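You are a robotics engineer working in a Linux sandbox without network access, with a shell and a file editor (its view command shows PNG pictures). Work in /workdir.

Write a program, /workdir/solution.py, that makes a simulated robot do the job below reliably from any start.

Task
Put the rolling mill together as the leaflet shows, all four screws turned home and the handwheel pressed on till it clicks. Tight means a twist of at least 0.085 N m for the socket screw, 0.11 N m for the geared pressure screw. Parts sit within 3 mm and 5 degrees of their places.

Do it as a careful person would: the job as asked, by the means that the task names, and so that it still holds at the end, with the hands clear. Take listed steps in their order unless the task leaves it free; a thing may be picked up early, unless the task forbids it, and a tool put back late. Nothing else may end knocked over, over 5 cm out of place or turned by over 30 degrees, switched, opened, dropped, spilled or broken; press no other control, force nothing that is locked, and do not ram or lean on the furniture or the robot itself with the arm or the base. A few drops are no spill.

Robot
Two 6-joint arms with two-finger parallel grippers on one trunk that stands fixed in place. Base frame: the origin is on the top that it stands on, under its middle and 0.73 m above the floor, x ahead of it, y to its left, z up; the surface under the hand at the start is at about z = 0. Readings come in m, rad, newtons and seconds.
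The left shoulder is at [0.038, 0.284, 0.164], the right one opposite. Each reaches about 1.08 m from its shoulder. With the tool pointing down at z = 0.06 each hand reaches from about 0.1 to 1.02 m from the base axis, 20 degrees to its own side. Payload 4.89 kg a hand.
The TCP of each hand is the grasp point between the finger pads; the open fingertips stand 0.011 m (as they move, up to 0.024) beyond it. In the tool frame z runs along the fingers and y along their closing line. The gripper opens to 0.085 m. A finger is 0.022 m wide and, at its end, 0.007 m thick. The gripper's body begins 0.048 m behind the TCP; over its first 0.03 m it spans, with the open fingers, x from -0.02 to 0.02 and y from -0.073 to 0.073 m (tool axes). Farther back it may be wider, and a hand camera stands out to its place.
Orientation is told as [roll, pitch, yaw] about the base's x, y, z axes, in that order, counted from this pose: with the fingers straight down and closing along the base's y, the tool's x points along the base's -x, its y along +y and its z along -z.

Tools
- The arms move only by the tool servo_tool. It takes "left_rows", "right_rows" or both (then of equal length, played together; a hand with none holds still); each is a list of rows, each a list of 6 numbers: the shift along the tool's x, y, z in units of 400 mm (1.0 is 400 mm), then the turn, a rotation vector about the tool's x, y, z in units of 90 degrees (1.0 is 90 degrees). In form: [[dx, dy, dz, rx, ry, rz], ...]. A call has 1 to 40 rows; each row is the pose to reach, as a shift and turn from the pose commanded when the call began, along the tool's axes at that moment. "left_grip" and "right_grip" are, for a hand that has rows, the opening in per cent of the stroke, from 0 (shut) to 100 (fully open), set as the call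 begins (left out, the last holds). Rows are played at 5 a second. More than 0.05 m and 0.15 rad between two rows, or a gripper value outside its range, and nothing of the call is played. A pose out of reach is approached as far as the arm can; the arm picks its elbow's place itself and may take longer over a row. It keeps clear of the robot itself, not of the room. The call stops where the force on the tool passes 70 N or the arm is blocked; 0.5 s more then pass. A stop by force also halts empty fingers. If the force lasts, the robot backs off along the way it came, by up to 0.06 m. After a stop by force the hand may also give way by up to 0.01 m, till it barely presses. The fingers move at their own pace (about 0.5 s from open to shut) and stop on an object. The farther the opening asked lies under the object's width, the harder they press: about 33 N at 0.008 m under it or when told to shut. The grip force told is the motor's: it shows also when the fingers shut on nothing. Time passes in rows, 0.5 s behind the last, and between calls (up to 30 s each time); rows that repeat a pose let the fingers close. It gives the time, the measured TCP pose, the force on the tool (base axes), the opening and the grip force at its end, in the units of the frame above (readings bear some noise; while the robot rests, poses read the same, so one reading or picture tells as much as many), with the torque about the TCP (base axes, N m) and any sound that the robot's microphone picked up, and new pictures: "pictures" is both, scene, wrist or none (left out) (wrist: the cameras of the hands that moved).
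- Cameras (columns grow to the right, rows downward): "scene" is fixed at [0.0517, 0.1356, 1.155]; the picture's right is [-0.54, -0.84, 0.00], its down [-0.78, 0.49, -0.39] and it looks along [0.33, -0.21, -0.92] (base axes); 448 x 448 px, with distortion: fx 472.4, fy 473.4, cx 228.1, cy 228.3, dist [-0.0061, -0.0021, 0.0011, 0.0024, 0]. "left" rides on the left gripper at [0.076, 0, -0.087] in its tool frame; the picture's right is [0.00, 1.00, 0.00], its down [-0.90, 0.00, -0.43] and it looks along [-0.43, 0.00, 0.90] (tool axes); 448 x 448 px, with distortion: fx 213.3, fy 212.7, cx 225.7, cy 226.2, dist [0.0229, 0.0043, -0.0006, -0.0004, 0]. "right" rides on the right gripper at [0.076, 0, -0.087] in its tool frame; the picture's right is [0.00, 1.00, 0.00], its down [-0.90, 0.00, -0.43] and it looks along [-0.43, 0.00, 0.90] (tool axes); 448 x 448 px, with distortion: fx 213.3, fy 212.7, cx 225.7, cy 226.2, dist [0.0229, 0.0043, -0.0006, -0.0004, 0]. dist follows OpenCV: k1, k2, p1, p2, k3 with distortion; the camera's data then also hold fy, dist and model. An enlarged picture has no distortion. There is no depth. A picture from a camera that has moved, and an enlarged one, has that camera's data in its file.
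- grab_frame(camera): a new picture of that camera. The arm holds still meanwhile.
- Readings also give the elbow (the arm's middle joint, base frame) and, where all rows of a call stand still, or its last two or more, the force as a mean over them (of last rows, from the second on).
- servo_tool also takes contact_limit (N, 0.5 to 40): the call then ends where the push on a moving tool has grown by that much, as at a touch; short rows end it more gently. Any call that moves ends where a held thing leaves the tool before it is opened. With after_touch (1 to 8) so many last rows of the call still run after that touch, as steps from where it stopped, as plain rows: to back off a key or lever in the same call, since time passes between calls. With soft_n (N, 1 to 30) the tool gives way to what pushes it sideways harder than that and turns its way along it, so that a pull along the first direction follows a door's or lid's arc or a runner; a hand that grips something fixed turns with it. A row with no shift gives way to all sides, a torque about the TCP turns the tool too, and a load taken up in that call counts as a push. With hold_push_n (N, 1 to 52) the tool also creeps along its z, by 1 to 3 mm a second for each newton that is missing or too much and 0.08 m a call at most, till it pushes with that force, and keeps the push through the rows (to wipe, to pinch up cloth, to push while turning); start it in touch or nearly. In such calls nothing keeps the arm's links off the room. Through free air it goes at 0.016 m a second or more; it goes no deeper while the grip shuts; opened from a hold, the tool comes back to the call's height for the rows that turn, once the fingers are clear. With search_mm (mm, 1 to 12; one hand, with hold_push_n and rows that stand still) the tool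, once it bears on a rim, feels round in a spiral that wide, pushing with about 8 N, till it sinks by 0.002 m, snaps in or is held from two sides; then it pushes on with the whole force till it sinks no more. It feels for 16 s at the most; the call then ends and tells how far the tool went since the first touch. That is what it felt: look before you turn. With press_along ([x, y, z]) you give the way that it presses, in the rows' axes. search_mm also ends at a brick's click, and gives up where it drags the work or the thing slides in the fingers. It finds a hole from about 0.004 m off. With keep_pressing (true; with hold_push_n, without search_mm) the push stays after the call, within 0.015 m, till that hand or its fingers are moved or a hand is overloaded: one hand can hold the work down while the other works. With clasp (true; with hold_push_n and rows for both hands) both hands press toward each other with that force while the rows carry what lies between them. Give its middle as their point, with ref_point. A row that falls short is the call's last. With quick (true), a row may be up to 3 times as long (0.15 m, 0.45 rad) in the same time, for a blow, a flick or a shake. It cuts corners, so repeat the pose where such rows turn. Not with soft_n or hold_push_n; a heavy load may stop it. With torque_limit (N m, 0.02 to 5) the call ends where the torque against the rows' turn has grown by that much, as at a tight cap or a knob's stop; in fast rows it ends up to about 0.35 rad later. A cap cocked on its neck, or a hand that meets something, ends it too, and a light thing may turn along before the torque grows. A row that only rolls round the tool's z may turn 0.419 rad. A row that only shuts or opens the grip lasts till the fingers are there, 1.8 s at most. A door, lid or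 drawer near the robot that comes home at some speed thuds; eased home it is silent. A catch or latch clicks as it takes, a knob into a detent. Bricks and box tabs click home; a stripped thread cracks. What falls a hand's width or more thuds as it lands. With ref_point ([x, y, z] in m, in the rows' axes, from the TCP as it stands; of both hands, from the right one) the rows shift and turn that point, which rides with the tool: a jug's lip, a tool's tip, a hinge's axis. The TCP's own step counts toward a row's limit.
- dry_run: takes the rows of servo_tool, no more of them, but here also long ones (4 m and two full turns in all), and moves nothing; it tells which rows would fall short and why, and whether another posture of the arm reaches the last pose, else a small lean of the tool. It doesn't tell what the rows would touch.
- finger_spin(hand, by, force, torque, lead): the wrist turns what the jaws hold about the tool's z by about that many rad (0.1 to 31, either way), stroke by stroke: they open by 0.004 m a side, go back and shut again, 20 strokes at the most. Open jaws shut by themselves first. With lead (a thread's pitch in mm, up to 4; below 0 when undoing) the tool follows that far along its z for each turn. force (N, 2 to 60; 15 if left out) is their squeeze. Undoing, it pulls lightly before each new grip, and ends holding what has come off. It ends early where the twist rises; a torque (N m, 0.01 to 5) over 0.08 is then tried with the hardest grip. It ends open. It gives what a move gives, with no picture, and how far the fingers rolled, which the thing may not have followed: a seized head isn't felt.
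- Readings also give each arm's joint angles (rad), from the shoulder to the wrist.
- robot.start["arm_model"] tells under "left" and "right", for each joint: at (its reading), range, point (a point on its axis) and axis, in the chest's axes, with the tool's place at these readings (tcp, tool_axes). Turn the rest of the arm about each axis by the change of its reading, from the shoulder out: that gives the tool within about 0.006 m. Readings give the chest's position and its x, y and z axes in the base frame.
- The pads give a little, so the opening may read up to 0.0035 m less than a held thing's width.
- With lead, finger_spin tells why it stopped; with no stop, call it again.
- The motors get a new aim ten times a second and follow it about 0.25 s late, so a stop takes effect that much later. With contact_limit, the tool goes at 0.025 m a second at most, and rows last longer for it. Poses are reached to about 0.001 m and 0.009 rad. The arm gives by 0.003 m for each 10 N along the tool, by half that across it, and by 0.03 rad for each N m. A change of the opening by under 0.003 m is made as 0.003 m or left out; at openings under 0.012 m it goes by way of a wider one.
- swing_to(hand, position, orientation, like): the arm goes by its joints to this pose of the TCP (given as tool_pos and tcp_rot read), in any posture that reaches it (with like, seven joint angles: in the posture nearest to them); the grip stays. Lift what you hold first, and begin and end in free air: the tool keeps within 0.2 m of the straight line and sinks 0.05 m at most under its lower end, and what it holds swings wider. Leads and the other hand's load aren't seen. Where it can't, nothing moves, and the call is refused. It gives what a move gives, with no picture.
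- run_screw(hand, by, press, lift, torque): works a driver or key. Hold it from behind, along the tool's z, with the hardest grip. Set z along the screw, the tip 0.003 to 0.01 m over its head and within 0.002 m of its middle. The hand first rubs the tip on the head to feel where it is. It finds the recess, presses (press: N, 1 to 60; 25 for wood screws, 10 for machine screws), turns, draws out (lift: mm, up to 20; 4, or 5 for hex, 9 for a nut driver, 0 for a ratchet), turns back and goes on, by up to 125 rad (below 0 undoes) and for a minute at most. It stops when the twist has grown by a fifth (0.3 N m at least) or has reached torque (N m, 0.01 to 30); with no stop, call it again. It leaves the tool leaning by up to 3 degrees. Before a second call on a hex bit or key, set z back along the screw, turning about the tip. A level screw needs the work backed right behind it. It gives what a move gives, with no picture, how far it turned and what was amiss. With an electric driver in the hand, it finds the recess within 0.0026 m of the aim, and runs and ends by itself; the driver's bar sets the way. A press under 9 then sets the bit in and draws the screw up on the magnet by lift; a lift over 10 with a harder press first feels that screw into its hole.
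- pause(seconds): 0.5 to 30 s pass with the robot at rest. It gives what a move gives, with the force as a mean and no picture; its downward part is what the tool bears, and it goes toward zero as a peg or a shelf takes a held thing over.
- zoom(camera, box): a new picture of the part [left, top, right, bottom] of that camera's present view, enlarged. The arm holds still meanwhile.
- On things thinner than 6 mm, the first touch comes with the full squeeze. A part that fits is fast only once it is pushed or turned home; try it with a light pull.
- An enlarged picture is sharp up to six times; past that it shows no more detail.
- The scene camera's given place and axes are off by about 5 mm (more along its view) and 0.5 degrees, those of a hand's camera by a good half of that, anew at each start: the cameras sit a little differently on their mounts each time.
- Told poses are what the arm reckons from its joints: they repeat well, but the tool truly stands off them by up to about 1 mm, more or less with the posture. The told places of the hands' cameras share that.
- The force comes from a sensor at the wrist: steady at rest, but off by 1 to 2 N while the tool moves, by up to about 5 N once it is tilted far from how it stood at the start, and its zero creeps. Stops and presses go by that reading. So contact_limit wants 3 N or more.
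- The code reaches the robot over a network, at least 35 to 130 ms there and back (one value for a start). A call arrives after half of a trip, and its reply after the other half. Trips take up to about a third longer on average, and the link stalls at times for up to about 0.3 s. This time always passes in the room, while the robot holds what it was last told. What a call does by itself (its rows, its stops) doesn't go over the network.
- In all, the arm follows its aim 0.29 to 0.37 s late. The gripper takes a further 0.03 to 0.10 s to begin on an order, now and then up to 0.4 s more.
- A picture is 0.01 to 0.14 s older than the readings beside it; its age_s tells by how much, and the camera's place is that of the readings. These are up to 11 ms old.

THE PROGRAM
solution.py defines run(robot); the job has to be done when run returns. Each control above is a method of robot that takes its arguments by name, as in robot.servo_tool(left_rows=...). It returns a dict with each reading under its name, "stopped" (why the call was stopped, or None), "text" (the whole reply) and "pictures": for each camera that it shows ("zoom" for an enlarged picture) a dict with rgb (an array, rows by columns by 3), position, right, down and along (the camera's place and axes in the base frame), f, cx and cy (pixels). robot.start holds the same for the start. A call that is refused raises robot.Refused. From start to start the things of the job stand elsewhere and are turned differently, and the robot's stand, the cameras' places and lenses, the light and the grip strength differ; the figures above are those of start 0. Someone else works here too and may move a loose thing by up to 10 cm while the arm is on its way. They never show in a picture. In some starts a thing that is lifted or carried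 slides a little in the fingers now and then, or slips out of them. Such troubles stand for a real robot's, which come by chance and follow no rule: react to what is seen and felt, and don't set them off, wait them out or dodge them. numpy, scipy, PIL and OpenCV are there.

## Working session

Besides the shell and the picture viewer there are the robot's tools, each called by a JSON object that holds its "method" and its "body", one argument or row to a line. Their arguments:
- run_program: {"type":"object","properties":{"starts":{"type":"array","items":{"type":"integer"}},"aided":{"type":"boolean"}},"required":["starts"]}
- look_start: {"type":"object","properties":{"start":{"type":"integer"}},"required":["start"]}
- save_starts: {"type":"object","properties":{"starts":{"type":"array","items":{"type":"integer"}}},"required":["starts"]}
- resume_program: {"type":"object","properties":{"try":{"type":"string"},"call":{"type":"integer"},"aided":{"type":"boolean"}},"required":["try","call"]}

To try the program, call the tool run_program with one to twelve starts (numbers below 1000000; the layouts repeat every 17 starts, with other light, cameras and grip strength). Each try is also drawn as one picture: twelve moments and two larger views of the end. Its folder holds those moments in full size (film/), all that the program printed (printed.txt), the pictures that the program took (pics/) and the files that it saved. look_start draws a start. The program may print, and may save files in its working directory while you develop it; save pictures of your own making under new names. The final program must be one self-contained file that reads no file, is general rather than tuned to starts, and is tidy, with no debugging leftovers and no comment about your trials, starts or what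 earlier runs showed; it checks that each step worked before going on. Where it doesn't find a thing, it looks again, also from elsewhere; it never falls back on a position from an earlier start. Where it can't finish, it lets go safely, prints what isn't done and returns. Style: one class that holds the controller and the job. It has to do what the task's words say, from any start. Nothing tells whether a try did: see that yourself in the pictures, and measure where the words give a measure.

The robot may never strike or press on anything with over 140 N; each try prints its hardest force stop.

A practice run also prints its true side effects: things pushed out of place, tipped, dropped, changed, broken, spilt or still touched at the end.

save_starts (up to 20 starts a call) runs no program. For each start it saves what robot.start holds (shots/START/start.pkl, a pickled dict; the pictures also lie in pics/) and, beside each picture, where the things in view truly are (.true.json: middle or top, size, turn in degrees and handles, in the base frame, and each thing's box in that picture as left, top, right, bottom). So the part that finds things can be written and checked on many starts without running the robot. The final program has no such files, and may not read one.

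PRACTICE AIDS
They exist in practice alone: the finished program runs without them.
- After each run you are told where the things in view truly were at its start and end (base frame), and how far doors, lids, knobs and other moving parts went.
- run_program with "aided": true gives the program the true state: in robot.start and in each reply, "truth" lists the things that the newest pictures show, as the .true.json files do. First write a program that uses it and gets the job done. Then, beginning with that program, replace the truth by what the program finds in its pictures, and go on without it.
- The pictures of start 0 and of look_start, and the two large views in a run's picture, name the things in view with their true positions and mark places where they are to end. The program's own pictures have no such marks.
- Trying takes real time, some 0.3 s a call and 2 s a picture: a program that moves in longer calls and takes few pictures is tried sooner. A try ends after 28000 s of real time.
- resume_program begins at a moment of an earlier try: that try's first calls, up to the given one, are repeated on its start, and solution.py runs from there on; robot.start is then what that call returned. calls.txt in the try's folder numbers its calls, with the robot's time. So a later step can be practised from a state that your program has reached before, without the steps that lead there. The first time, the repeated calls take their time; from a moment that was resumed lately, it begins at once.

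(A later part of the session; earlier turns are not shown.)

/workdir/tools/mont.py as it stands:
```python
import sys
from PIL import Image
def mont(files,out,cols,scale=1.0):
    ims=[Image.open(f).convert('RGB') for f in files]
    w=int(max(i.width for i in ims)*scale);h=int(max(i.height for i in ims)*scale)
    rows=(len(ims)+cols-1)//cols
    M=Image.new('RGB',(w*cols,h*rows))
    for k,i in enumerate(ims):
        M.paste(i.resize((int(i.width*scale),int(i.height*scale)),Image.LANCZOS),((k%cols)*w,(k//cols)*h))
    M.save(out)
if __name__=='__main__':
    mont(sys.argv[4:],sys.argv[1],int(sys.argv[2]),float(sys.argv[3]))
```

View /workdir/v/a.png

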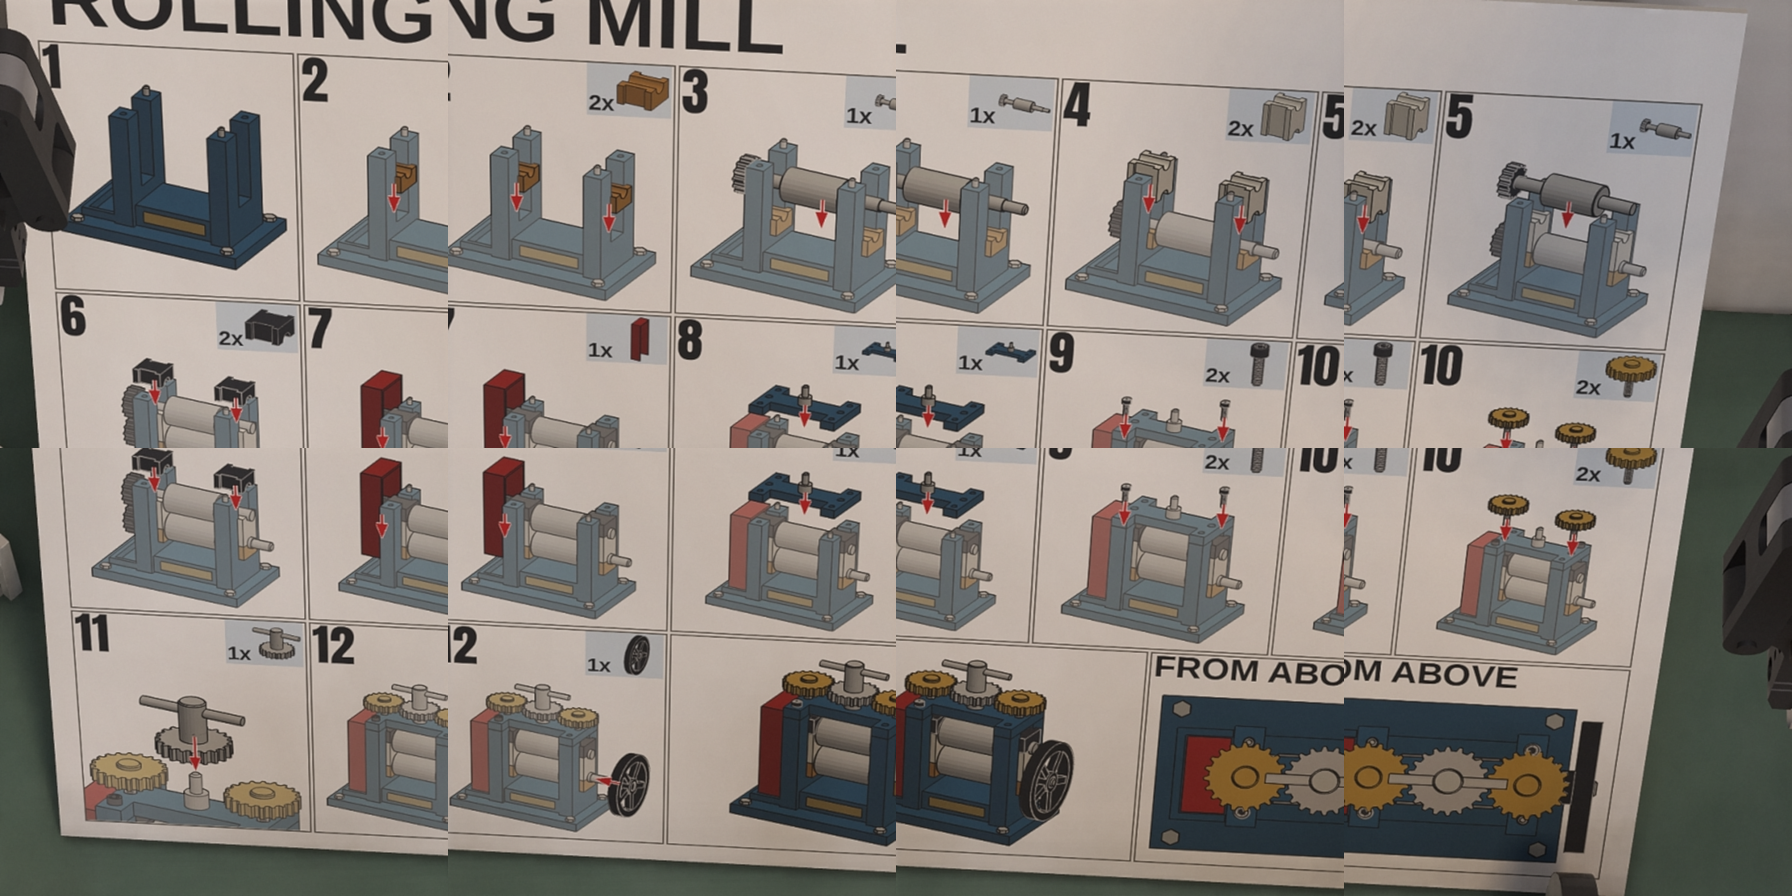

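View /workdir/runs/002_start13/film.png

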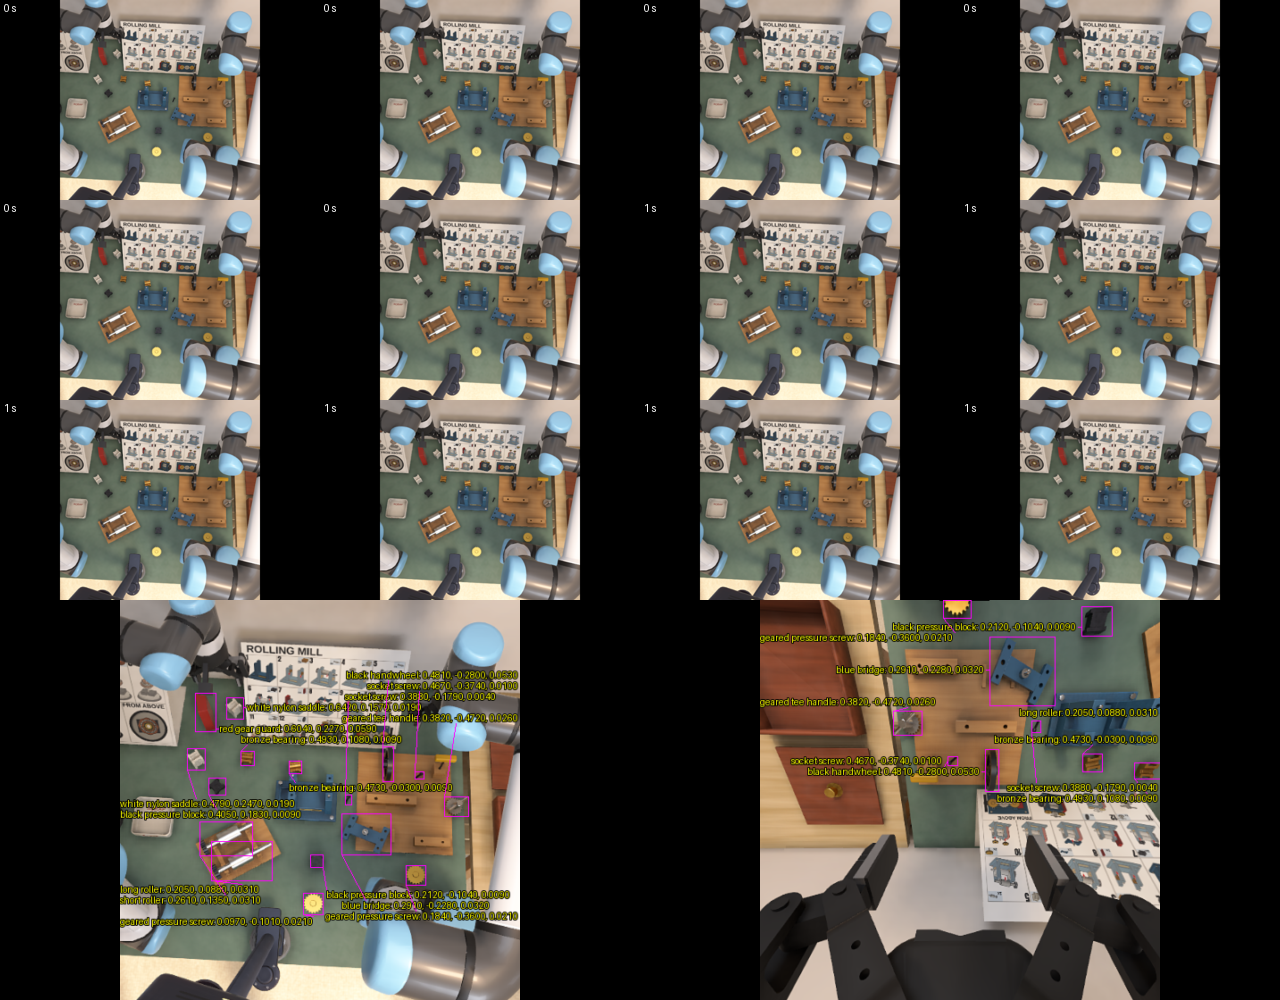

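```bash
cd /workdir; python3 - <<'E'
import json,pickle,collections
by=collections.defaultdict(list)
for s in range(17):
    seen={}
    for c in ('scene','left','right'):
        for t in json.load(open(f'shots/{s}/pics/000_{c}.true.json'))['things']:
            seen[(t['name'],tuple(t['centre']))]=t
    for t in seen.values(): by[t['name']].append((s,t))
for n,l in by.items():
    print(n,l[0][1]['size'],len(l), set(k for s,t in l for k in t))
    print('   ','; '.join(f"{s}:{t['centre'][0]:.3f},{t['centre'][1]:.3f},{t['centre'][2]:.3f} y{t['yaw']:.0f} t{t['tilt']}" for s,t in l))
for s in range(17):
    d=pickle.load(open(f'shots/{s}/start.pkl','rb'))
    print(s,d['left_tool_pos'],d['left_tcp_rot'],d['right_tool_pos'],d['right_tcp_rot'],d['chest position'],d['scene']['position'] if 'scene' in d else d['pictures']['scene']['position'],d['pictures']['scene']['f'],d['pictures']['left']['f'],d['pictures']['right']['f'], d['arm_model']['left']['point'][0], d['arm_model']['right']['point'][0])
E
```

```text
bronze bearing [0.031, 0.034, 0.018] 34 {'foot_top_z', 'tilt', 'centre', 'box', 'yaw', 'size', 'name'}
    0:0.157,-0.010,0.009 y-71 t0; 0:0.642,0.243,0.009 y86 t0; 1:0.481,-0.404,0.009 y-176 t0; 1:0.467,-0.323,0.009 y108 t0; 2:0.350,0.136,0.009 y71 t0; 2:0.520,0.185,0.009 y-20 t0; 3:0.406,0.190,0.009 y77 t0; 3:0.675,0.253,0.009 y77 t0; 4:0.466,0.149,0.009 y-58 t0; 4:0.571,-0.056,0.009 y-153 t0; 5:0.149,-0.129,0.009 y158 t0; 5:0.548,0.050,0.009 y-178 t0; 6:0.390,-0.127,0.009 y-31 t0; 6:0.544,-0.046,0.009 y-16 t0; 7:0.461,0.126,0.009 y15 t0; 7:0.547,0.246,0.009 y-6 t0; 8:0.495,0.274,0.009 y2 t0; 8:0.516,0.183,0.009 y-107 t0; 9:0.503,0.216,0.009 y0 t0; 9:0.198,0.268,0.009 y-17 t0; 10:0.464,-0.209,0.009 y132 t0; 10:0.484,0.000,0.009 y-1 t0; 11:0.583,0.199,0.009 y162 t0;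 11:0.462,0.108,0.009 y167 t0; 12:0.481,-0.064,0.009 y-147 t0; 12:0.498,0.218,0.009 y-21 t0; 13:0.473,-0.030,0.009 y102 t0; 13:0.493,0.108,0.009 y87 t0; 14:0.282,-0.051,0.009 y172 t0; 14:0.414,0.316,0.009 y-135 t0; 15:0.403,0.217,0.009 y1 t0; 15:0.525,0.168,0.009 y102 t0; 16:0.451,0.245,0.009 y77 t0; 16:0.603,0.204,0.009 y-149 t0
white nylon saddle [0.031, 0.034, 0.037] 34 {'foot_top_z', 'tilt', 'centre', 'box', 'yaw', 'size', 'name'}
    0:0.504,0.103,0.019 y-78 t0; 0:0.551,0.254,0.019 y110 t0; 1:0.452,-0.197,0.019 y108 t0; 1:0.695,-0.239,0.019 y-116 t0; 2:0.649,0.260,0.019 y-137 t0; 2:0.507,-0.083,0.019 y-18 t0; 3:0.626,0.195,0.019 y-97 t0; 3:0.467,0.158,0.019 y60 t0; 4:0.073,-0.062,0.019 y-111 t0; 4:0.489,0.027,0.019 y-42 t0; 5:0.456,-0.092,0.019 y114 t0; 5:0.497,-0.160,0.019 y-63 t0; 6:0.623,-0.130,0.019 y-134 t0; 6:0.509,-0.265,0.019 y17 t0; 7:0.431,0.351,0.019 y-98 t0; 7:0.627,0.116,0.019 y-63 t0; 8:0.372,0.125,0.019 y150 t0; 8:0.265,-0.027,0.019 y-12 t0; 9:0.500,0.128,0.019 y0 t0; 9:0.566,0.173,0.019 y16 t0; 10:0.273,-0.362,0.019 y100 t0; 10:0.551,-0.135,0.019 y11 t0; 11:0.394,0.026,0.019 y48 t0; 11:0.434,0.190,0.019 y42 t0; 12:0.288,-0.135,0.019 y173 t0; 12:0.580,0.253,0.019 y114 t0; 13:0.642,0.157,0.019 y138 t0; 13:0.479,0.247,0.019 y129 t0; 14:0.523,0.253,0.019 y-80 t0; 14:0.416,0.227,0.019 y-46 t0; 15:0.702,0.240,0.019 y-127 t0; 15:0.460,0.052,0.019 y-83 t0; 16:0.251,-0.137,0.019 y178 t0; 16:0.535,0.152,0.019 y-133 t0
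black pressure block [0.031, 0.034, 0.018] 34 {'foot_top_z', 'tilt', 'centre', 'box', 'yaw', 'size', 'name'}
    0:0.248,0.007,0.009 y166 t0; 0:0.476,-0.030,0.009 y-135 t0; 1:0.273,-0.420,0.009 y-162 t0; 1:0.162,-0.530,0.009 y-102 t0; 2:0.419,0.144,0.009 y-98 t0; 2:0.511,0.053,0.009 y-84 t0; 3:0.501,-0.088,0.009 y0 t0; 3:0.317,0.111,0.009 y166 t0; 4:0.644,-0.042,0.009 y2 t0; 4:0.579,0.023,0.009 y-91 t0; 5:0.482,-0.281,0.009 y42 t0; 5:0.264,-0.258,0.009 y-6 t0; 6:0.241,-0.436,0.009 y-138 t0; 6:0.207,-0.297,0.009 y5 t0; 7:0.098,0.064,0.009 y-161 t0; 7:0.213,-0.105,0.009 y101 t0; 8:0.488,-0.129,0.009 y171 t0; 8:0.451,0.189,0.009 y127 t0; 9:0.435,0.114,0.009 y-132 t0; 9:0.486,0.044,0.009 y117 t0; 10:0.464,-0.065,0.009 y71 t0; 10:0.544,-0.055,0.009 y-140 t0; 11:0.221,-0.108,0.009 y29 t0; 11:0.482,0.275,0.009 y105 t0; 12:0.287,-0.006,0.009 y-4 t0; 12:0.640,0.196,0.009 y-45 t0; 13:0.212,-0.104,0.009 y2 t0; 13:0.405,0.183,0.009 y48 t0; 14:0.456,0.054,0.009 y14 t0; 14:0.352,0.109,0.009 y-42 t0; 15:0.675,0.171,0.009 y145 t0; 15:0.219,0.000,0.009 y33 t0; 16:0.477,0.029,0.009 y-36 t0; 16:0.460,0.315,0.009 y-90 t0
long roller [0.036, 0.036, 0.164] 17 {'foot_top_z', 'tilt', 'centre', 'box', 'yaw', 'size', 'name'}
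    0:0.278,0.149,0.031 y-177 t90; 1:0.198,-0.240,0.031 y154 t90; 2:0.193,0.145,0.031 y-172 t90; 3:0.145,0.075,0.031 y156 t90; 4:0.306,-0.037,0.031 y-174 t90; 5:0.257,-0.029,0.031 y-179 t90; 6:0.223,-0.146,0.031 y174 t90; 7:0.305,0.147,0.031 y-168 t90; 8:0.190,0.117,0.031 y-178 t90; 9:0.276,0.147,0.031 y178 t90; 10:0.231,-0.154,0.031 y173 t90; 11:0.170,0.112,0.031 y147 t90; 12:0.305,0.150,0.031 y172 t90; 13:0.205,0.088,0.031 y-148 t90; 14:0.192,0.102,0.031 y170 t90; 15:0.212,0.159,0.031 y178 t90; 16:0.272,0.176,0.031 y-179 t90
short roller [0.036, 0.036, 0.143] 17 {'foot_top_z', 'tilt', 'centre', 'box', 'yaw', 'size', 'name'}
    0:0.349,0.164,0.031 y-177 t90; 1:0.268,-0.262,0.031 y154 t90; 2:0.262,0.166,0.031 y-172 t90; 3:0.215,0.056,0.031 y156 t90; 4:0.377,-0.019,0.031 y-174 t90; 5:0.329,-0.017,0.031 y-179 t90; 6:0.295,-0.143,0.031 y174 t90; 7:0.374,0.173,0.031 y-168 t90; 8:0.261,0.131,0.031 y-178 t90; 9:0.348,0.156,0.031 y178 t90; 10:0.304,-0.152,0.031 y173 t90; 11:0.237,0.082,0.031 y147 t90; 12:0.378,0.150,0.031 y172 t90; 13:0.261,0.135,0.031 y-148 t90; 14:0.265,0.100,0.031 y170 t90; 15:0.284,0.168,0.031 y178 t90; 16:0.343,0.188,0.031 y-179 t90
red gear guard [0.026, 0.054, 0.118] 17 {'foot_top_z', 'tilt', 'centre', 'box', 'yaw', 'size', 'name'}
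    0:0.456,0.237,0.059 y13 t0; 1:0.468,-0.547,0.059 y-170 t0; 2:0.393,0.240,0.059 y-74 t0; 3:0.326,0.217,0.059 y-8 t0; 4:0.487,-0.178,0.059 y101 t0; 5:0.269,-0.198,0.059 y-65 t0; 6:0.451,-0.196,0.059 y-129 t0; 7:0.615,0.253,0.059 y61 t0; 8:0.616,0.217,0.059 y81 t0; 9:0.677,0.189,0.059 y124 t0; 10:0.643,-0.119,0.059 y16 t0; 11:0.652,0.149,0.059 y-11 t0; 12:0.444,0.316,0.059 y49 t0; 13:0.604,0.227,0.059 y104 t0; 14:0.642,0.206,0.059 y136 t0; 15:0.557,0.236,0.059 y86 t0; 16:0.538,0.243,0.059 y-5 t0
blue bridge [0.112, 0.072, 0.04] 17 {'foot_top_z', 'tilt', 'centre', 'box', 'yaw', 'size', 'name'}
    0:0.197,-0.094,0.020 y166 t0; 1:0.303,-0.654,0.034 y-117 t0; 2:0.154,-0.246,0.023 y-118 t3; 3:0.233,-0.194,0.020 y57 t0; 4:0.224,-0.237,0.020 y-17 t0; 5:0.243,-0.430,0.029 y-53 t10; 6:0.180,-0.622,0.020 y-154 t0; 7:0.474,-0.149,0.029 y169 t9; 8:0.205,-0.246,0.024 y45 t4; 9:0.267,-0.058,0.026 y126 t6; 10:0.326,-0.604,0.032 y76 t11; 11:0.254,-0.384,0.029 y-148 t10; 12:0.188,-0.114,0.020 y-176 t0; 13:0.291,-0.228,0.032 y-113 t11; 14:0.361,-0.430,0.026 y-130 t0; 15:0.202,-0.420,0.020 y84 t0; 16:0.238,-0.290,0.025 y107 t6
geared tee handle [0.07, 0.045, 0.042] 17 {'foot_top_z', 'tilt', 'centre', 'box', 'yaw', 'size', 'name'}
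    0:0.397,-0.439,0.027 y-169 t0; 1:0.416,-0.877,0.025 y-180 t11; 2:0.308,-0.433,0.027 y-171 t0; 3:0.318,-0.402,0.027 y-132 t0; 4:0.114,-0.542,0.021 y180 t0; 5:0.431,-0.373,0.021 y102 t0; 6:0.332,-0.756,0.027 y-126 t0; 7:0.392,-0.458,0.027 y127 t0; 8:0.329,-0.435,0.027 y103 t0; 9:0.475,-0.149,0.021 y29 t0; 10:0.132,-0.641,0.021 y51 t0; 11:0.315,-0.530,0.025 y175 t10; 12:0.105,-0.293,0.021 y152 t0; 13:0.382,-0.472,0.026 y129 t14; 14:0.489,-0.110,0.021 y-178 t0; 15:0.323,-0.458,0.027 y-27 t0; 16:0.406,-0.453,0.027 y-42 t0
socket screw [0.01, 0.01, 0.026] 31 {'foot_top_z', 'tilt', 'centre', 'box', 'yaw', 'size', 'name'}
    0:0.224,-0.173,0.004 y-175 t83; 1:0.458,-0.609,0.008 y44 t90; 1:0.198,-0.850,0.004 y-103 t83; 2:0.360,-0.286,0.010 y-45 t83; 2:0.189,-0.112,0.004 y171 t83; 3:0.126,-0.230,0.004 y-119 t83; 4:0.514,-0.408,0.010 y-73 t83; 4:0.486,-0.402,0.007 y67 t65; 5:0.194,-0.212,0.004 y158 t83; 5:0.438,-0.686,0.004 y7 t83; 6:0.187,-0.394,0.004 y153 t83; 6:0.282,-0.634,0.010 y-112 t83; 7:0.473,-0.317,0.010 y-38 t83; 8:0.249,-0.397,0.010 y-159 t83; 8:0.457,-0.330,0.010 y78 t83; 9:0.433,-0.443,0.010 y-169 t83; 9:0.427,-0.319,0.010 y54 t83; 10:0.208,-0.688,0.004 y176 t83; 10:0.402,-0.764,0.009 y-109 t113; 11:0.293,-0.048,0.004 y158 t83; 11:0.446,-0.229,0.004 y15 t83; 12:0.283,-0.273,0.010 y143 t83; 12:0.481,-0.188,0.004 y-45 t83; 13:0.388,-0.179,0.004 y159 t83; 13:0.467,-0.374,0.010 y65 t83; 14:0.496,-0.327,0.010 y-118 t83; 14:0.191,-0.262,0.004 y-137 t83; 15:0.314,-0.213,0.010 y83 t83; 15:0.283,-0.060,0.004 y-121 t83; 16:0.450,-0.330,0.010 y163 t83; 16:0.517,-0.199,0.007 y121 t102
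geared pressure screw [0.045, 0.045, 0.042] 34 {'foot_top_z', 'tilt', 'centre', 'box', 'yaw', 'size', 'name'}
    0:0.310,-0.074,0.021 y-76 t0; 0:0.491,-0.154,0.021 y51 t0; 1:0.165,-0.641,0.021 y-103 t0; 1:0.240,-0.537,0.021 y149 t0; 2:0.269,-0.096,0.021 y11 t0; 2:0.439,0.039,0.021 y103 t0; 3:0.399,-0.469,0.021 y-5 t0; 3:0.445,-0.334,0.027 y41 t0; 4:0.235,-0.382,0.021 y-101 t0; 4:0.459,-0.556,0.027 y108 t0; 5:0.142,-0.550,0.021 y15 t0; 5:0.256,-0.606,0.027 y10 t0; 6:0.195,-0.742,0.021 y-75 t0; 6:0.475,-0.507,0.027 y-64 t0; 7:0.080,-0.164,0.021 y-122 t0; 7:0.346,-0.282,0.027 y143 t0; 8:0.489,0.023,0.021 y109 t0; 8:0.185,-0.396,0.021 y-80 t0; 9:0.165,-0.249,0.021 y114 t0; 9:0.361,-0.442,0.027 y-155 t0; 10:0.482,-0.297,0.021 y98 t0; 10:0.467,-0.441,0.021 y106 t0; 11:0.183,-0.193,0.021 y99 t0; 11:0.489,-0.172,0.021 y-104 t0; 12:0.183,-0.372,0.021 y99 t0; 12:0.475,-0.343,0.027 y-173 t0; 13:0.184,-0.360,0.021 y-147 t0; 13:0.097,-0.101,0.021 y136 t0; 14:0.089,-0.269,0.021 y35 t0; 14:0.229,-0.454,0.014 y-88 t57; 15:0.493,-0.148,0.021 y140 t0; 15:0.130,-0.132,0.021 y79 t0; 16:0.444,-0.127,0.021 y126 t0; 16:0.326,-0.166,0.014 y166 t57
black handwheel [0.094, 0.094, 0.02] 17 {'foot_top_z', 'tilt', 'centre', 'box', 'yaw', 'size', 'name'}
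    0:0.462,-0.292,0.053 y1 t90; 1:0.481,-0.680,0.053 y0 t90; 2:0.435,-0.270,0.053 y-4 t90; 3:0.481,-0.280,0.053 y0 t90; 4:0.481,-0.480,0.053 y0 t90; 5:0.481,-0.480,0.053 y0 t90; 6:0.481,-0.580,0.053 y0 t90; 7:0.481,-0.280,0.053 y0 t90; 8:0.478,-0.276,0.053 y-1 t90; 9:0.481,-0.280,0.053 y0 t90; 10:0.481,-0.580,0.053 y0 t90; 11:0.481,-0.330,0.053 y0 t90; 12:0.481,-0.280,0.053 y0 t90; 13:0.481,-0.280,0.053 y0 t90; 14:0.481,-0.280,0.053 y0 t90; 15:0.481,-0.280,0.053 y0 t90; 16:0.481,-0.280,0.053 y0 t90
yellow hex key [0.056, 0.016, 0.111] 3 {'foot_top_z', 'tilt', 'centre', 'box', 'yaw', 'size', 'name'}
    0:0.464,-0.438,0.064 y-89 t2; 3:0.477,-0.425,0.064 y-90 t0; 7:0.479,-0.426,0.064 y-90 t2
0 [0.5196, 0.2115, 0.3369] [0.0, -0.002, 0.0] [0.6608, -0.3829, 0.309] [0.002, 0.0, -0.005] [0.0001, 0.0002, 0.1639] [0.0517 0.1356 1.155 ] 472.4 213.3 213.3 [0.06, 0.42, 0.0] [0.06, -0.42, 0.0]
1 [0.3815, -0.0733, 0.3931] [0.0, 0.0, 0.0] [0.2066, -0.9177, 0.357] [0.0, 0.0, 0.0] [0.0001, -0.0001, 0.164] [-0.7097 -1.7758  0.6784] 604.9 213.3 213.3 [0.06, 0.42, 0.0] [0.06, -0.42, 0.0]
2 [0.547, 0.125, 0.3599] [0.0, 0.0, 0.0] [0.4827, -0.3482, 0.3693] [0.0, 0.0, 0.0] [0.0001, -0.0001, 0.1639] [-0.0142 -0.131   1.1727] 468.7 213.3 213.3 [0.06, 0.42, 0.0] [0.06, -0.42, 0.0]
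3 [0.4648, 0.0975, 0.3752] [0.0, 0.0, 0.0] [0.4893, -0.2746, 0.3573] [0.0, 0.0, 0.0] [-0.0001, -0.0001, 0.1639] [-0.0586 -0.0794  1.1924] 519.2 213.3 213.3 [0.06, 0.42, 0.0] [0.06, -0.42, 0.0]
4 [0.3877, -0.0296, 0.3364] [-0.002, -0.001, 0.0] [0.5748, -0.5338, 0.3036] [0.0, -0.003, 0.0] [0.0002, 0.0001, 0.164] [-0.131  -0.1585  1.3881] 604.9 213.3 213.3 [0.06, 0.42, 0.0] [0.06, -0.42, 0.0]
5 [0.5597, -0.0393, 0.3321] [0.0, 0.0, 0.0] [0.4237, -0.5278, 0.3451] [-0.002, 0.0, 0.002] [0.0, -0.0001, 0.1639] [ 0.0504 -0.1342  1.167 ] 448.1 213.3 213.3 [0.06, 0.42, 0.0] [0.06, -0.42, 0.0]
6 [0.4676, -0.0832, 0.3485] [0.0, -0.002, 0.0] [0.3505, -0.8928, 0.335] [0.0, 0.0, 0.0] [0.0, 0.0001, 0.1642] [0.0677 0.2971 0.8194] 404.7 213.3 213.3 [0.06, 0.42, 0.0] [0.06, -0.42, 0.0]
7 [0.6025, 0.1931, 0.3078] [0.0, 0.0, 0.0] [0.6056, -0.4093, 0.3507] [0.0, 0.0, 0.0] [-0.0001, 0.0001, 0.164] [-0.0704  0.0063  1.4145] 604.9 213.3 213.3 [0.06, 0.42, 0.0] [0.06, -0.42, 0.0]
8 [0.4658, 0.0913, 0.3665] [0.0, -0.002, 0.0] [0.4749, -0.2986, 0.317] [0.002, 0.0, 0.0] [-0.0001, 0.0001, 0.1639] [ 0.0421 -0.0039  1.103 ] 479.0 213.3 213.3 [0.06, 0.42, 0.0] [0.06, -0.42, 0.0]
9 [0.5943, 0.2339, 0.3305] [0.0, -0.002, -0.002] [0.5229, -0.2034, 0.3807] [0.0, 0.0, 0.0] [0.0001, -0.0001, 0.1641] [ 0.1056 -0.2369  1.0821] 466.7 213.3 213.3 [0.06, 0.42, 0.0] [0.06, -0.42, 0.0]
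10 [0.3882, -0.0139, 0.3752] [0.0, 0.0, 0.0] [0.3875, -0.4739, 0.403] [0.002, -0.002, 0.0] [0.0001, -0.0001, 0.164] [ 0.0923 -1.1322  0.6407] 457.4 213.3 213.3 [0.06, 0.42, 0.0] [0.06, -0.42, 0.0]
11 [0.4582, 0.1267, 0.3898] [0.002, -0.002, 0.0] [0.4895, -0.2739, 0.3943] [0.007, -0.002, 0.0] [-0.0, 0.0001, 0.1641] [-0.0033 -0.2234  1.0851] 467.9 213.3 213.3 [0.06, 0.42, 0.0] [0.06, -0.42, 0.0]
12 [0.4644, 0.0984, 0.383] [0.0, 0.0, 0.0] [0.5183, -0.3497, 0.3238] [0.002, 0.0, 0.002] [0.0001, -0.0, 0.164] [0.0712 0.1867 1.0814] 445.1 213.3 213.3 [0.06, 0.42, 0.0] [0.06, -0.42, 0.0]
13 [0.5446, 0.1347, 0.3417] [0.0, 0.0, 0.0] [0.4379, -0.3507, 0.3925] [-0.002, 0.0, 0.0] [0.0001, -0.0002, 0.1643] [-0.0726 -0.1229  1.4078] 598.2 213.3 213.3 [0.06, 0.42, 0.0] [0.06, -0.42, 0.0]
14 [0.4721, 0.0494, 0.3985] [0.0, 0.002, 0.0] [0.5784, -0.4852, 0.3978] [0.0, 0.0, 0.003] [0.0001, -0.0, 0.164] [0.044  0.0273 1.1374] 459.0 213.3 213.3 [0.06, 0.42, 0.0] [0.06, -0.42, 0.0]
15 [0.5426, 0.1434, 0.3406] [0.0, 0.0, 0.0] [0.5007, -0.3407, 0.3917] [0.0, 0.0, 0.0] [-0.0001, -0.0, 0.1641] [ 0.0766 -0.2083  1.1868] 499.8 213.3 213.3 [0.06, 0.42, 0.0] [0.06, -0.42, 0.0]
16 [0.6049, 0.1624, 0.3168] [0.0, 0.0, 0.0] [0.5148, -0.2232, 0.3808] [0.0, 0.0, 0.0] [-0.0, 0.0001, 0.164] [ 0.082  -0.0545  1.1166] 471.9 213.3 213.3 [0.06, 0.42, 0.0] [0.06, -0.42, 0.0]
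```

```bash
cd /workdir; cat > tools/base0.py <<'E'
import numpy as np, time, pickle
from scipy.spatial.transform import Rotation as Rot
R0=np.diag([-1.,1,-1])
def rpy2R(r): return Rot.from_euler('xyz',r).as_matrix()@R0
def R2rpy(R): return Rot.from_matrix(R@R0).as_euler('xyz')
CAM=np.array([0.076,0,-0.087]); CAM_AL=np.array([-0.43,0,0.903])
class B:
    def __init__(s,robot):
        s.r=robot; s.last=robot.start; s.cmd={}; s.st={}
        s.upd(robot.start)
        for h in('left','right'): s.cmd[h]=s.pose(h)
    def upd(s,r):
        s.st.update({k:v for k,v in r.items() if k not in('pictures',)}); return r
    def pose(s,h): return np.array(s.st[h+'_tool_pos'],float),rpy2R(s.st[h+'_tcp_rot'])
    def go(s,h,p,R,step=0.03,astep=0.12,**kw):
        while True:
            p0,Ra=s.cmd[h]
            d=Ra.T@(np.array(p)-p0); w=Rot.from_matrix(Ra.T@R).as_rotvec()
            n=int(max(1,np.ceil(np.linalg.norm(d)/step),np.ceil(np.linalg.norm(w)/astep)))
            m=min(n,40)
            rows=[list(map(float,np.r_[d*k/n/0.4,w*k/n/(np.pi/2)])) for k in range(1,m+1)]
            r=s.upd(s.r.servo_tool(**{h+'_rows':rows},**kw))
            s.cmd[h]=(p0+Ra@d*m/n,Ra@Rot.from_rotvec(w*m/n).as_matrix())
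            if r['stopped']:
                print('STOP',r['stopped']); s.cmd[h]=s.pose(h); return r
            if m==n: return r
    def view_pose(s,target,dist,yaw,tilt,off=0.0):
        """camera looks at target; line of sight tilted from vertical by tilt, heading yaw"""
        ca=np.arctan2(0.43,0.903)+off
        R=Rot.from_euler('z',yaw).as_matrix()@Rot.from_euler('y',-(tilt-ca)).as_matrix()@R0
        al=R@np.array([-np.sin(ca),0,np.cos(ca)])
        c=np.array(target)-al*dist
        return c-R@CAM,R
    def zoom_at(s,h,pt,rad):
        p,R=s.pose(h)
        c=p+R@CAM; al=R@CAM_AL/np.linalg.norm(CAM_AL); ri=R[:,1]; dn=np.cross(al,ri)
        v=np.array(pt)-c; z=v@al
        u=225.7+213.3*(v@ri)/z; w=226.2+213.3*(v@dn)/z; k=213.3*rad/z
        box=[int(round(x)) for x in(u-k,w-k,u-k+2*round(k),w-k+2*round(k))]
        return s.r.zoom(camera=h,box=box)
E
cat > solution.py <<'E'
import sys,os,time
sys.path.insert(0,'/workdir/tools')
from base0 import *
def run(robot):
    print(os.getcwd(), [m for m in dir(robot) if not m.startswith('_')])
    b=B(robot)
    print([t['name'] for t in robot.start['truth']] if 'truth' in robot.start else None)
    T=np.array([0.385,-0.04,0.06])
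    for yaw,tilt,dist in((0,0,0.25),(0,0.7,0.25),(-np.pi/2,0.8,0.25),(-np.pi/4,0.6,0.25)):
        p,R=b.view_pose(T,dist,yaw,tilt,off=-0.3)
        t0=time.time()
        r=b.go('left',p,R)
        print('move real',time.time()-t0); print(r['text']); print(p,R2rpy(R))
        t0=time.time()
        r=robot.grab_frame(camera='left'); print('pic',time.time()-t0, r.keys()); print(r['text'])
        t0=time.time()
        r=b.zoom_at('left',T,0.1); print('zoom',time.time()-t0); print(r['text'])
E
```

```text
(no output)
```

{"method": "run_program", "body": {
  "starts": [0],
  "aided": true
}}

```text
start 0: the program ran to its end; ended at 11 s after 12 calls; force stops 0; side effects: none; picture: runs/003_start0/film.png
truly, at the start (base frame, m): bronze bearing middle [0.157, -0.01, 0.009], turned -71.0 degrees; bronze bearing middle [0.642, 0.243, 0.009], turned 86.0 degrees; white nylon saddle middle [0.504, 0.103, 0.019], turned -78.0 degrees; white nylon saddle middle [0.551, 0.254, 0.019], turned 110.0 degrees; black pressure block middle [0.248, 0.007, 0.009], turned 166.0 degrees; black pressure block middle [0.476, -0.03, 0.009], turned -135.0 degrees; long roller middle [0.278, 0.149, 0.031], turned -177.0 degrees; short roller middle [0.349, 0.164, 0.031], turned -177.0 degrees; red gear guard middle [0.456, 0.237, 0.059], turned 13.0 degrees; blue bridge middle [0.197, -0.094, 0.02], turned 166.0 degrees; geared tee handle middle [0.397, -0.439, 0.027], turned -169.0 degrees; socket screw middle [0.224, -0.173, 0.004], turned -175.0 degrees; geared pressure screw middle [0.31, -0.074, 0.021], turned -76.0 degrees; geared pressure screw middle [0.491, -0.154, 0.021], turned 51.0 degrees; black handwheel middle [0.462, -0.292, 0.053], turned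 1.0 degrees; yellow hex key middle [0.464, -0.438, 0.064], turned -89.0 degrees
truly, at the end (base frame, m): bronze bearing middle [0.157, -0.01, 0.009], turned -71.0 degrees; bronze bearing middle [0.642, 0.243, 0.009], turned 86.0 degrees; white nylon saddle middle [0.504, 0.103, 0.019], turned -78.0 degrees; white nylon saddle middle [0.551, 0.254, 0.019], turned 110.0 degrees; black pressure block middle [0.248, 0.007, 0.009], turned 166.0 degrees; black pressure block middle [0.476, -0.03, 0.009], turned -135.0 degrees; long roller middle [0.278, 0.149, 0.031], turned -177.0 degrees; short roller middle [0.349, 0.164, 0.031], turned -177.0 degrees; red gear guard middle [0.456, 0.237, 0.059], turned 13.0 degrees; blue bridge middle [0.197, -0.094, 0.02], turned 166.0 degrees; geared tee handle middle [0.397, -0.439, 0.027], turned -169.0 degrees; socket screw middle [0.389, -0.324, 0.01], turned -174.0 degrees; socket screw middle [0.224, -0.173, 0.004], turned -175.0 degrees; geared pressure screw middle [0.31, -0.074, 0.021], turned -76.0 degrees; geared pressure screw middle [0.491, -0.154, 0.021], turned 51.0 degrees; black handwheel middle [0.462, -0.292, 0.053], turned 1.0 degrees
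, 1.639, 1.569, -0.159]
right_elbow: [0.155, -0.429, 0.5779]
left joints allow a turn about the tool's z of: [3.84, -2.094]
chest position: [0.0001, 0.0002, 0.1639]
chest axes: [[1.0, 0.0, 0.0], [0.0, 1.0, 0.0], [0.0, 0.0, 1.0]]
[ 0.33440175 -0.04        0.21738105] [ 0.         -0.55558079  0.        ]
pic 1.1260132789611816 dict_keys(['stopped', 'text', 'taken', 'truth', 'pictures'])
taken
zoom 0.7527947425842285
2.53 times; it has an f, cx and cy of its own
move real 3.310441255569458
t: 8.4
left_tool_pos: [0.3853, 0.0264, 0.2121]
left_tcp_rot: [0.0, -0.66, -1.567]
left_ft_force: [-0.5, 0.9, -1.3]
left_torque: [-0.3, -0.03, 0.01]
left_width: 0.0852
left_grasp_force: 0.0
left_joint angles: [0.311, -0.108, 0.0, 2.234, 2.36, 0.949, -1.182]
left_elbow: [0.014, 0.4268, 0.5871]
right_tool_pos: [0.6608, -0.3829, 0.309]
right_tcp_rot: [0.002, 0.0, -0.005]
right_ft_force: [0.2, 0.0, 0.3]
right_torque: [0.0, 0.03, 0.0]
right_width: 0.0852
right_grasp_force: 0.1
right_joint angles: [-0.164, 0.227, 0.0, 1.414, 1.639, 1.569, -0.159]
right_elbow: [0.155, -0.429, 0.5779]
left joints allow a turn about the tool's z of: [1.745, -4.189]
chest position: [0.0001, 0.0002, 0.1639]
chest axes: [[1.0, 0.0, 0.0], [0.0, 1.0, 0.0], [0.0, 0.0, 1.0]]
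[0.385      0.02605736 0.2115434 ] [ 0.         -0.65558079 -1.57079633]
pic 1.607682228088379 dict_keys(['stopped', 'text', 'taken', 'truth', 'pictures'])
taken
zoom 0.6469578742980957
2.53 times; it has an f, cx and cy of its own
move real 1.5936634540557861
t: 10.6
left_tool_pos: [0.3605, -0.0159, 0.2218]
left_tcp_rot: [0.0, -0.456, -0.787]
left_ft_force: [0.5, 0.7, -1.4]
left_torque: [-0.21, 0.03, -0.07]
left_width: 0.0852
left_grasp_force: 0.0
left_joint angles: [0.691, -0.065, 0.0, 2.15, 2.539, 1.529, -0.086]
left_elbow: [0.0341, 0.4322, 0.588]
right_tool_pos: [0.6607, -0.3829, 0.3089]
right_tcp_rot: [0.002, 0.0, -0.005]
right_ft_force: [0.1, 0.2, 0.1]
right_torque: [-0.02, 0.02, 0.0]
right_width: 0.0852
right_grasp_force: 0.0
right_joint angles: [-0.164, 0.227, 0.0, 1.412, 1.639, 1.569, -0.159]
right_elbow: [0.155, -0.429, 0.5779]
left joints allow a turn about the tool's z of: [2.967, -3.142]
chest position: [0.0001, 0.0002, 0.1639]
chest axes: [[1.0, 0.0, 0.0], [0.0, 1.0, 0.0], [0.0, 0.0, 1.0]]
[ 0.36051036 -0.01551036  0.22164619] [ 0.         -0.45558079 -0.78539816]
pic 1.1282861232757568 dict_keys(['stopped', 'text', 'taken', 'truth', 'pictures'])
taken
zoom 0.7819058895111084
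2.53 times; it has an f, cx and cy of its own
```

```bash
cd /workdir; head -c 1500 runs/003_start0/printed.txt; cat runs/003_start0/calls.txt | cut -c1-200; ls runs/003_start0/pics; python3 tools/mont.py v/a.png 4 1 runs/003_start0/pics/00[1-9]*.png
```

```text
/workdir/runs/003_start0 ['Refused', 'start']
['bronze bearing', 'bronze bearing', 'white nylon saddle', 'white nylon saddle', 'black pressure block', 'black pressure block', 'long roller', 'short roller', 'red gear guard', 'blue bridge', 'geared tee handle', 'socket screw', 'geared pressure screw', 'geared pressure screw', 'black handwheel', 'yellow hex key']
move real 2.51961088180542
t: 2.7
left_tool_pos: [0.4479, -0.0403, 0.2135]
left_tcp_rot: [0.002, 0.147, 0.002]
left_ft_force: [-0.1, -0.6, 0.6]
left_torque: [0.1, -0.02, -0.02]
left_width: 0.0852
left_grasp_force: 0.1
left_joint angles: [0.611, 0.319, 0.0, 1.517, 1.714, 1.487, 0.607]
left_elbow: [0.165, 0.3381, 0.568]
right_tool_pos: [0.6607, -0.383, 0.3089]
right_tcp_rot: [0.002, 0.0, -0.005]
right_ft_force: [-0.1, 0.0, -0.2]
right_torque: [0.01, -0.02, 0.0]
right_width: 0.0852
right_grasp_force: 0.0
right_joint angles: [-0.164, 0.227, 0.0, 1.412, 1.639, 1.569, -0.159]
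right_elbow: [0.155, -0.429, 0.5779]
left joints allow a turn about the tool's z of: [3.665, -2.443]
chest position: [0.0001, 0.0002, 0.1639]
chest axes: [[1.0, -0.0001, 0.0], [0.0001, 1.0, 0.0], [0.0, 0.0, 1.0]]
[ 0.44768797 -0.04        0.21296795] [0.         0.14441921 0.        ]
pic 1.3011507987976074 dict_keys(['stopped', 'text', 'taken', 'truth', 'pictures'])
taken
zoom 0.8399112224578857
2.53 times; it has an f, cx and cy of its own
move real 1.9334709644317627
t: 4.7
left_tool_pos: [0.3348, -0.0399, 0.2176]
left_tcp_rot: [-0.004, -0.555, 0.003]1 2.7 s servo_tool
2 2.7 s grab_frame
3 2.8 s zoom
4 4.7 s servo_tool
5 4.8 s grab_frame
6 4.9 s zoom
7 8.4 s servo_tool
8 8.4 s grab_frame
9 8.5 s zoom
10 10.6 s servo_tool
11 10.7 s grab_frame
12 10.8 s zoom
000_left.json
000_left.png
000_right.json
000_right.png
000_scene.json
000_scene.png
002_left.json
002_left.png
003_zoom.json
003_zoom.png
005_left.json
005_left.png
006_zoom.json
006_zoom.png
009_left.json
009_left.png
010_zoom.json
010_zoom.png
012_left.json
012_left.png
013_zoom.json
013_zoom.png
```

View /workdir/v/a.png

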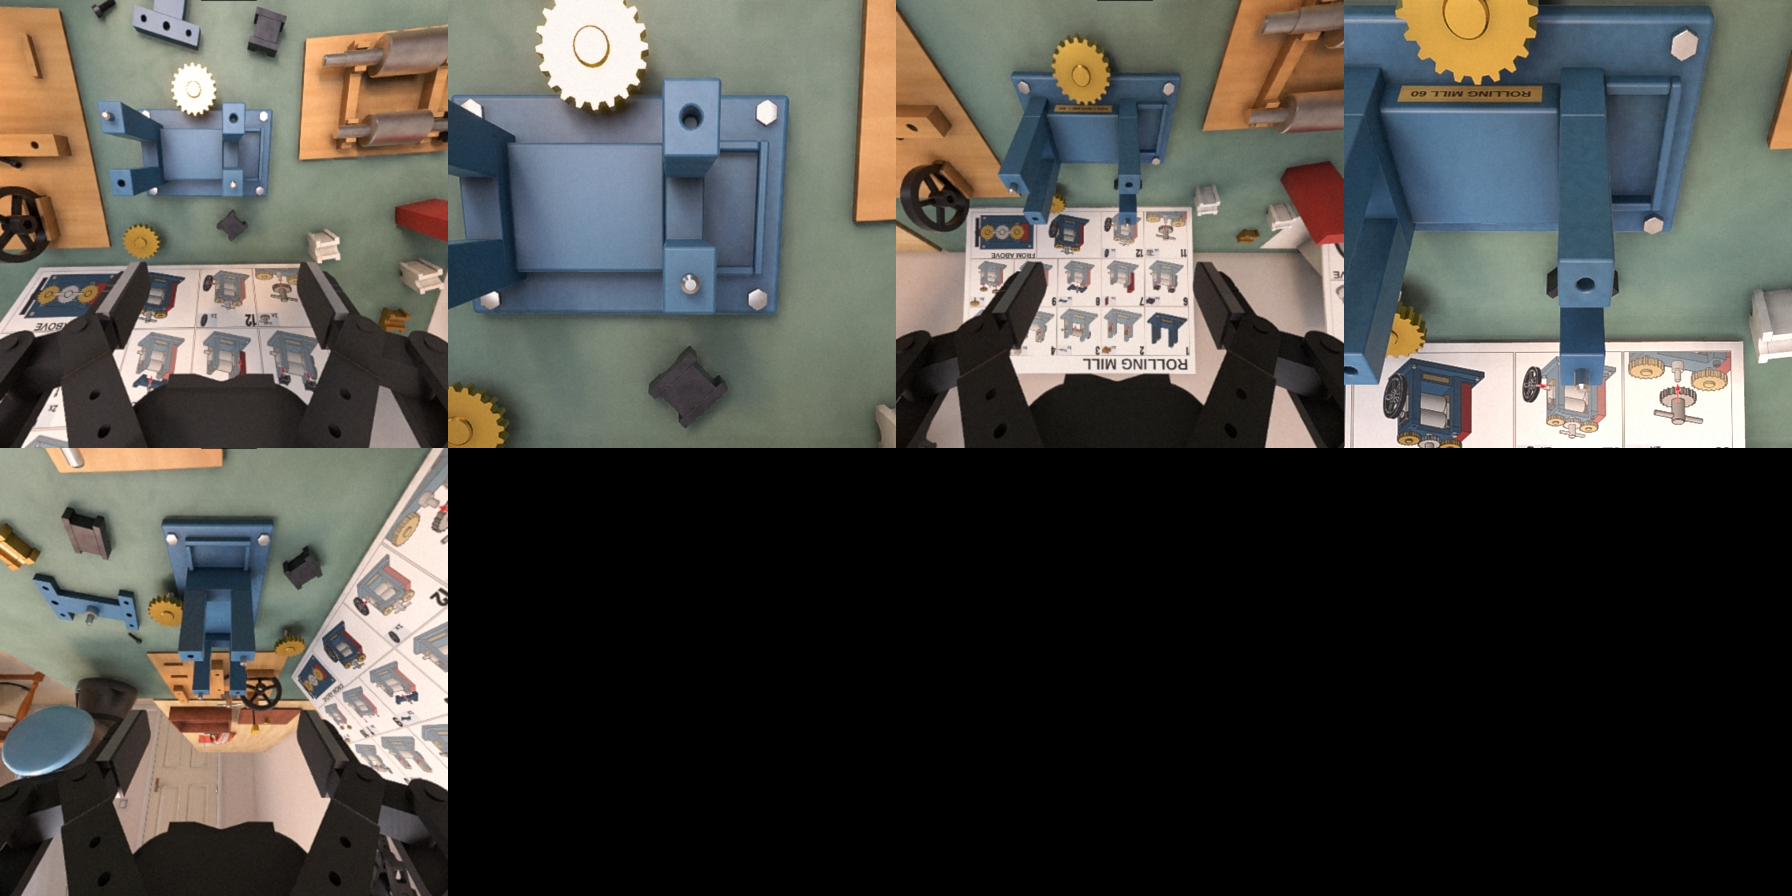

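```bash
cd /workdir; cat > solution.py <<'E'
import sys,os,time
sys.path.insert(0,'/workdir/tools')
from base0 import *
def run(robot):
    b=B(robot); log=[]
    def shot(h,name,T,rad):
        r=b.zoom_at(h,T,rad); p=r['pictures']['zoom']
        log.append(dict(name=name,h=h,pic=p,pose=b.pose(h),q=b.st[h+'_joint angles'],truth=r.get('truth')))
    def view(h,T,dist,yaw,tilt,shots,off=-0.35):
        p,R=b.view_pose(T,dist,yaw,tilt,off=off)
        b.go(h,p,R,step=0.045,astep=0.14)
        for n,t,r in shots: shot(h,n,t,r)
    pi=np.pi
    F=np.array([0.385,-0.04,0.06])
    sad=np.array([0.504,0.103,0.019]); blk=np.array([0.248,0.007,0.009]); bea=np.array([0.157,-0.01,0.009])
    gs=np.array([0.31,-0.074,0.021]); br=np.array([0.197,-0.094,0.02]); sc=np.array([0.224,-0.173,0.004])
    lr=np.array([0.278,0.149,0.031]); sr=np.array([0.349,0.164,0.031]); gg=np.array([0.456,0.237,0.059])
    ey=np.array([0,1,0.])
    view('left',F+[0,-0.01,0],0.27,0,0,[('frame',F+[0,-0.01,0.0],0.11),('frameL',F+[0,0.025,0.06],0.045),('frameR',F+[0,-0.055,0.06],0.045)])
    view('left',F+[0,-0.01,0],0.27,-pi/2,0,[('frame',F+[0,-0.01,0.0],0.11),('frameL',F+[0,0.025,0.06],0.045),('frameR',F+[0,-0.055,0.06],0.045)])
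    view('left',F,0.3,-pi/2,0.9,[('frame',F,0.11),('frameL',F+[0,0.02,0.05],0.045),('frameLb',F+[0,0.03,-0.04],0.055)])
    view('left',F,0.3,-pi/4,0.8,[('frame',F,0.11),('frameL',F+[0,0.02,0.05],0.045),('frameR',F+[0,-0.06,0.05],0.045),('gs',gs,0.04)])
    view('left',F,0.28,0,0.7,[('frame',F,0.11),('frameL',F+[0,0.02,0.05],0.045),('frameR',F+[0,-0.06,0.05],0.045),('gs',gs,0.04)])
    view('left',sad,0.26,-pi/2,0,[('sad',sad,0.035)])
    view('left',sad,0.28,-1.36,0.8,[('sad',sad,0.035)])
    view('left',sad,0.26,0.2,0.8,[('sad',sad,0.035),('gg',gg,0.08)])
    view('left',gg,0.27,0.0,0.0,[('gg',gg+[0,0,0.06],0.045)])
    view('left',gg,0.3,-1.3,0.9,[('gg',gg,0.08)])
    view('left',gg,0.3,-2.4,0.7,[('gg',gg,0.08)])
    c=(lr+sr)/2
    view('left',c,0.24,0,0,[('rol',c,0.12),('lrG',lr+0.06*ey,0.035),('lrE',lr-0.06*ey,0.035),('srG',sr+0.05*ey,0.035),('srE',sr-0.05*ey,0.035)])
    view('left',c,0.28,0,0.8,[('rol',c,0.12),('lrG',lr+0.06*ey,0.035),('lrE',lr-0.06*ey,0.035)])
    view('left',c,0.3,-pi/2,0.9,[('rol',c,0.12),('lrG',lr+0.07*ey,0.035),('srG',sr+0.06*ey,0.035)])
    view('left',blk,0.22,-pi/2,0,[('blk',blk,0.035),('gs',gs,0.04)])
    view('left',blk,0.26,-pi/2-0.24,0.9,[('blk',blk,0.035),('gs',gs,0.04),('br',br,0.07),('bea',bea,0.035)])
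    view('left',bea,0.24,-pi/2,0,[('bea',bea,0.035)])
    view('left',bea,0.26,-2.8,0.6,[('bea',bea,0.035),('blk',blk,0.035)])
    view('left',br,0.24,-pi/2,0,[('br',br,0.07),('br',br+[0.035,-0.01,0],0.04),('br',br+[-0.035,0.01,0],0.04),('sc',sc,0.03)])
    pickle.dump(log,open('log.pkl','wb'))
E
```

```text
(no output)
```

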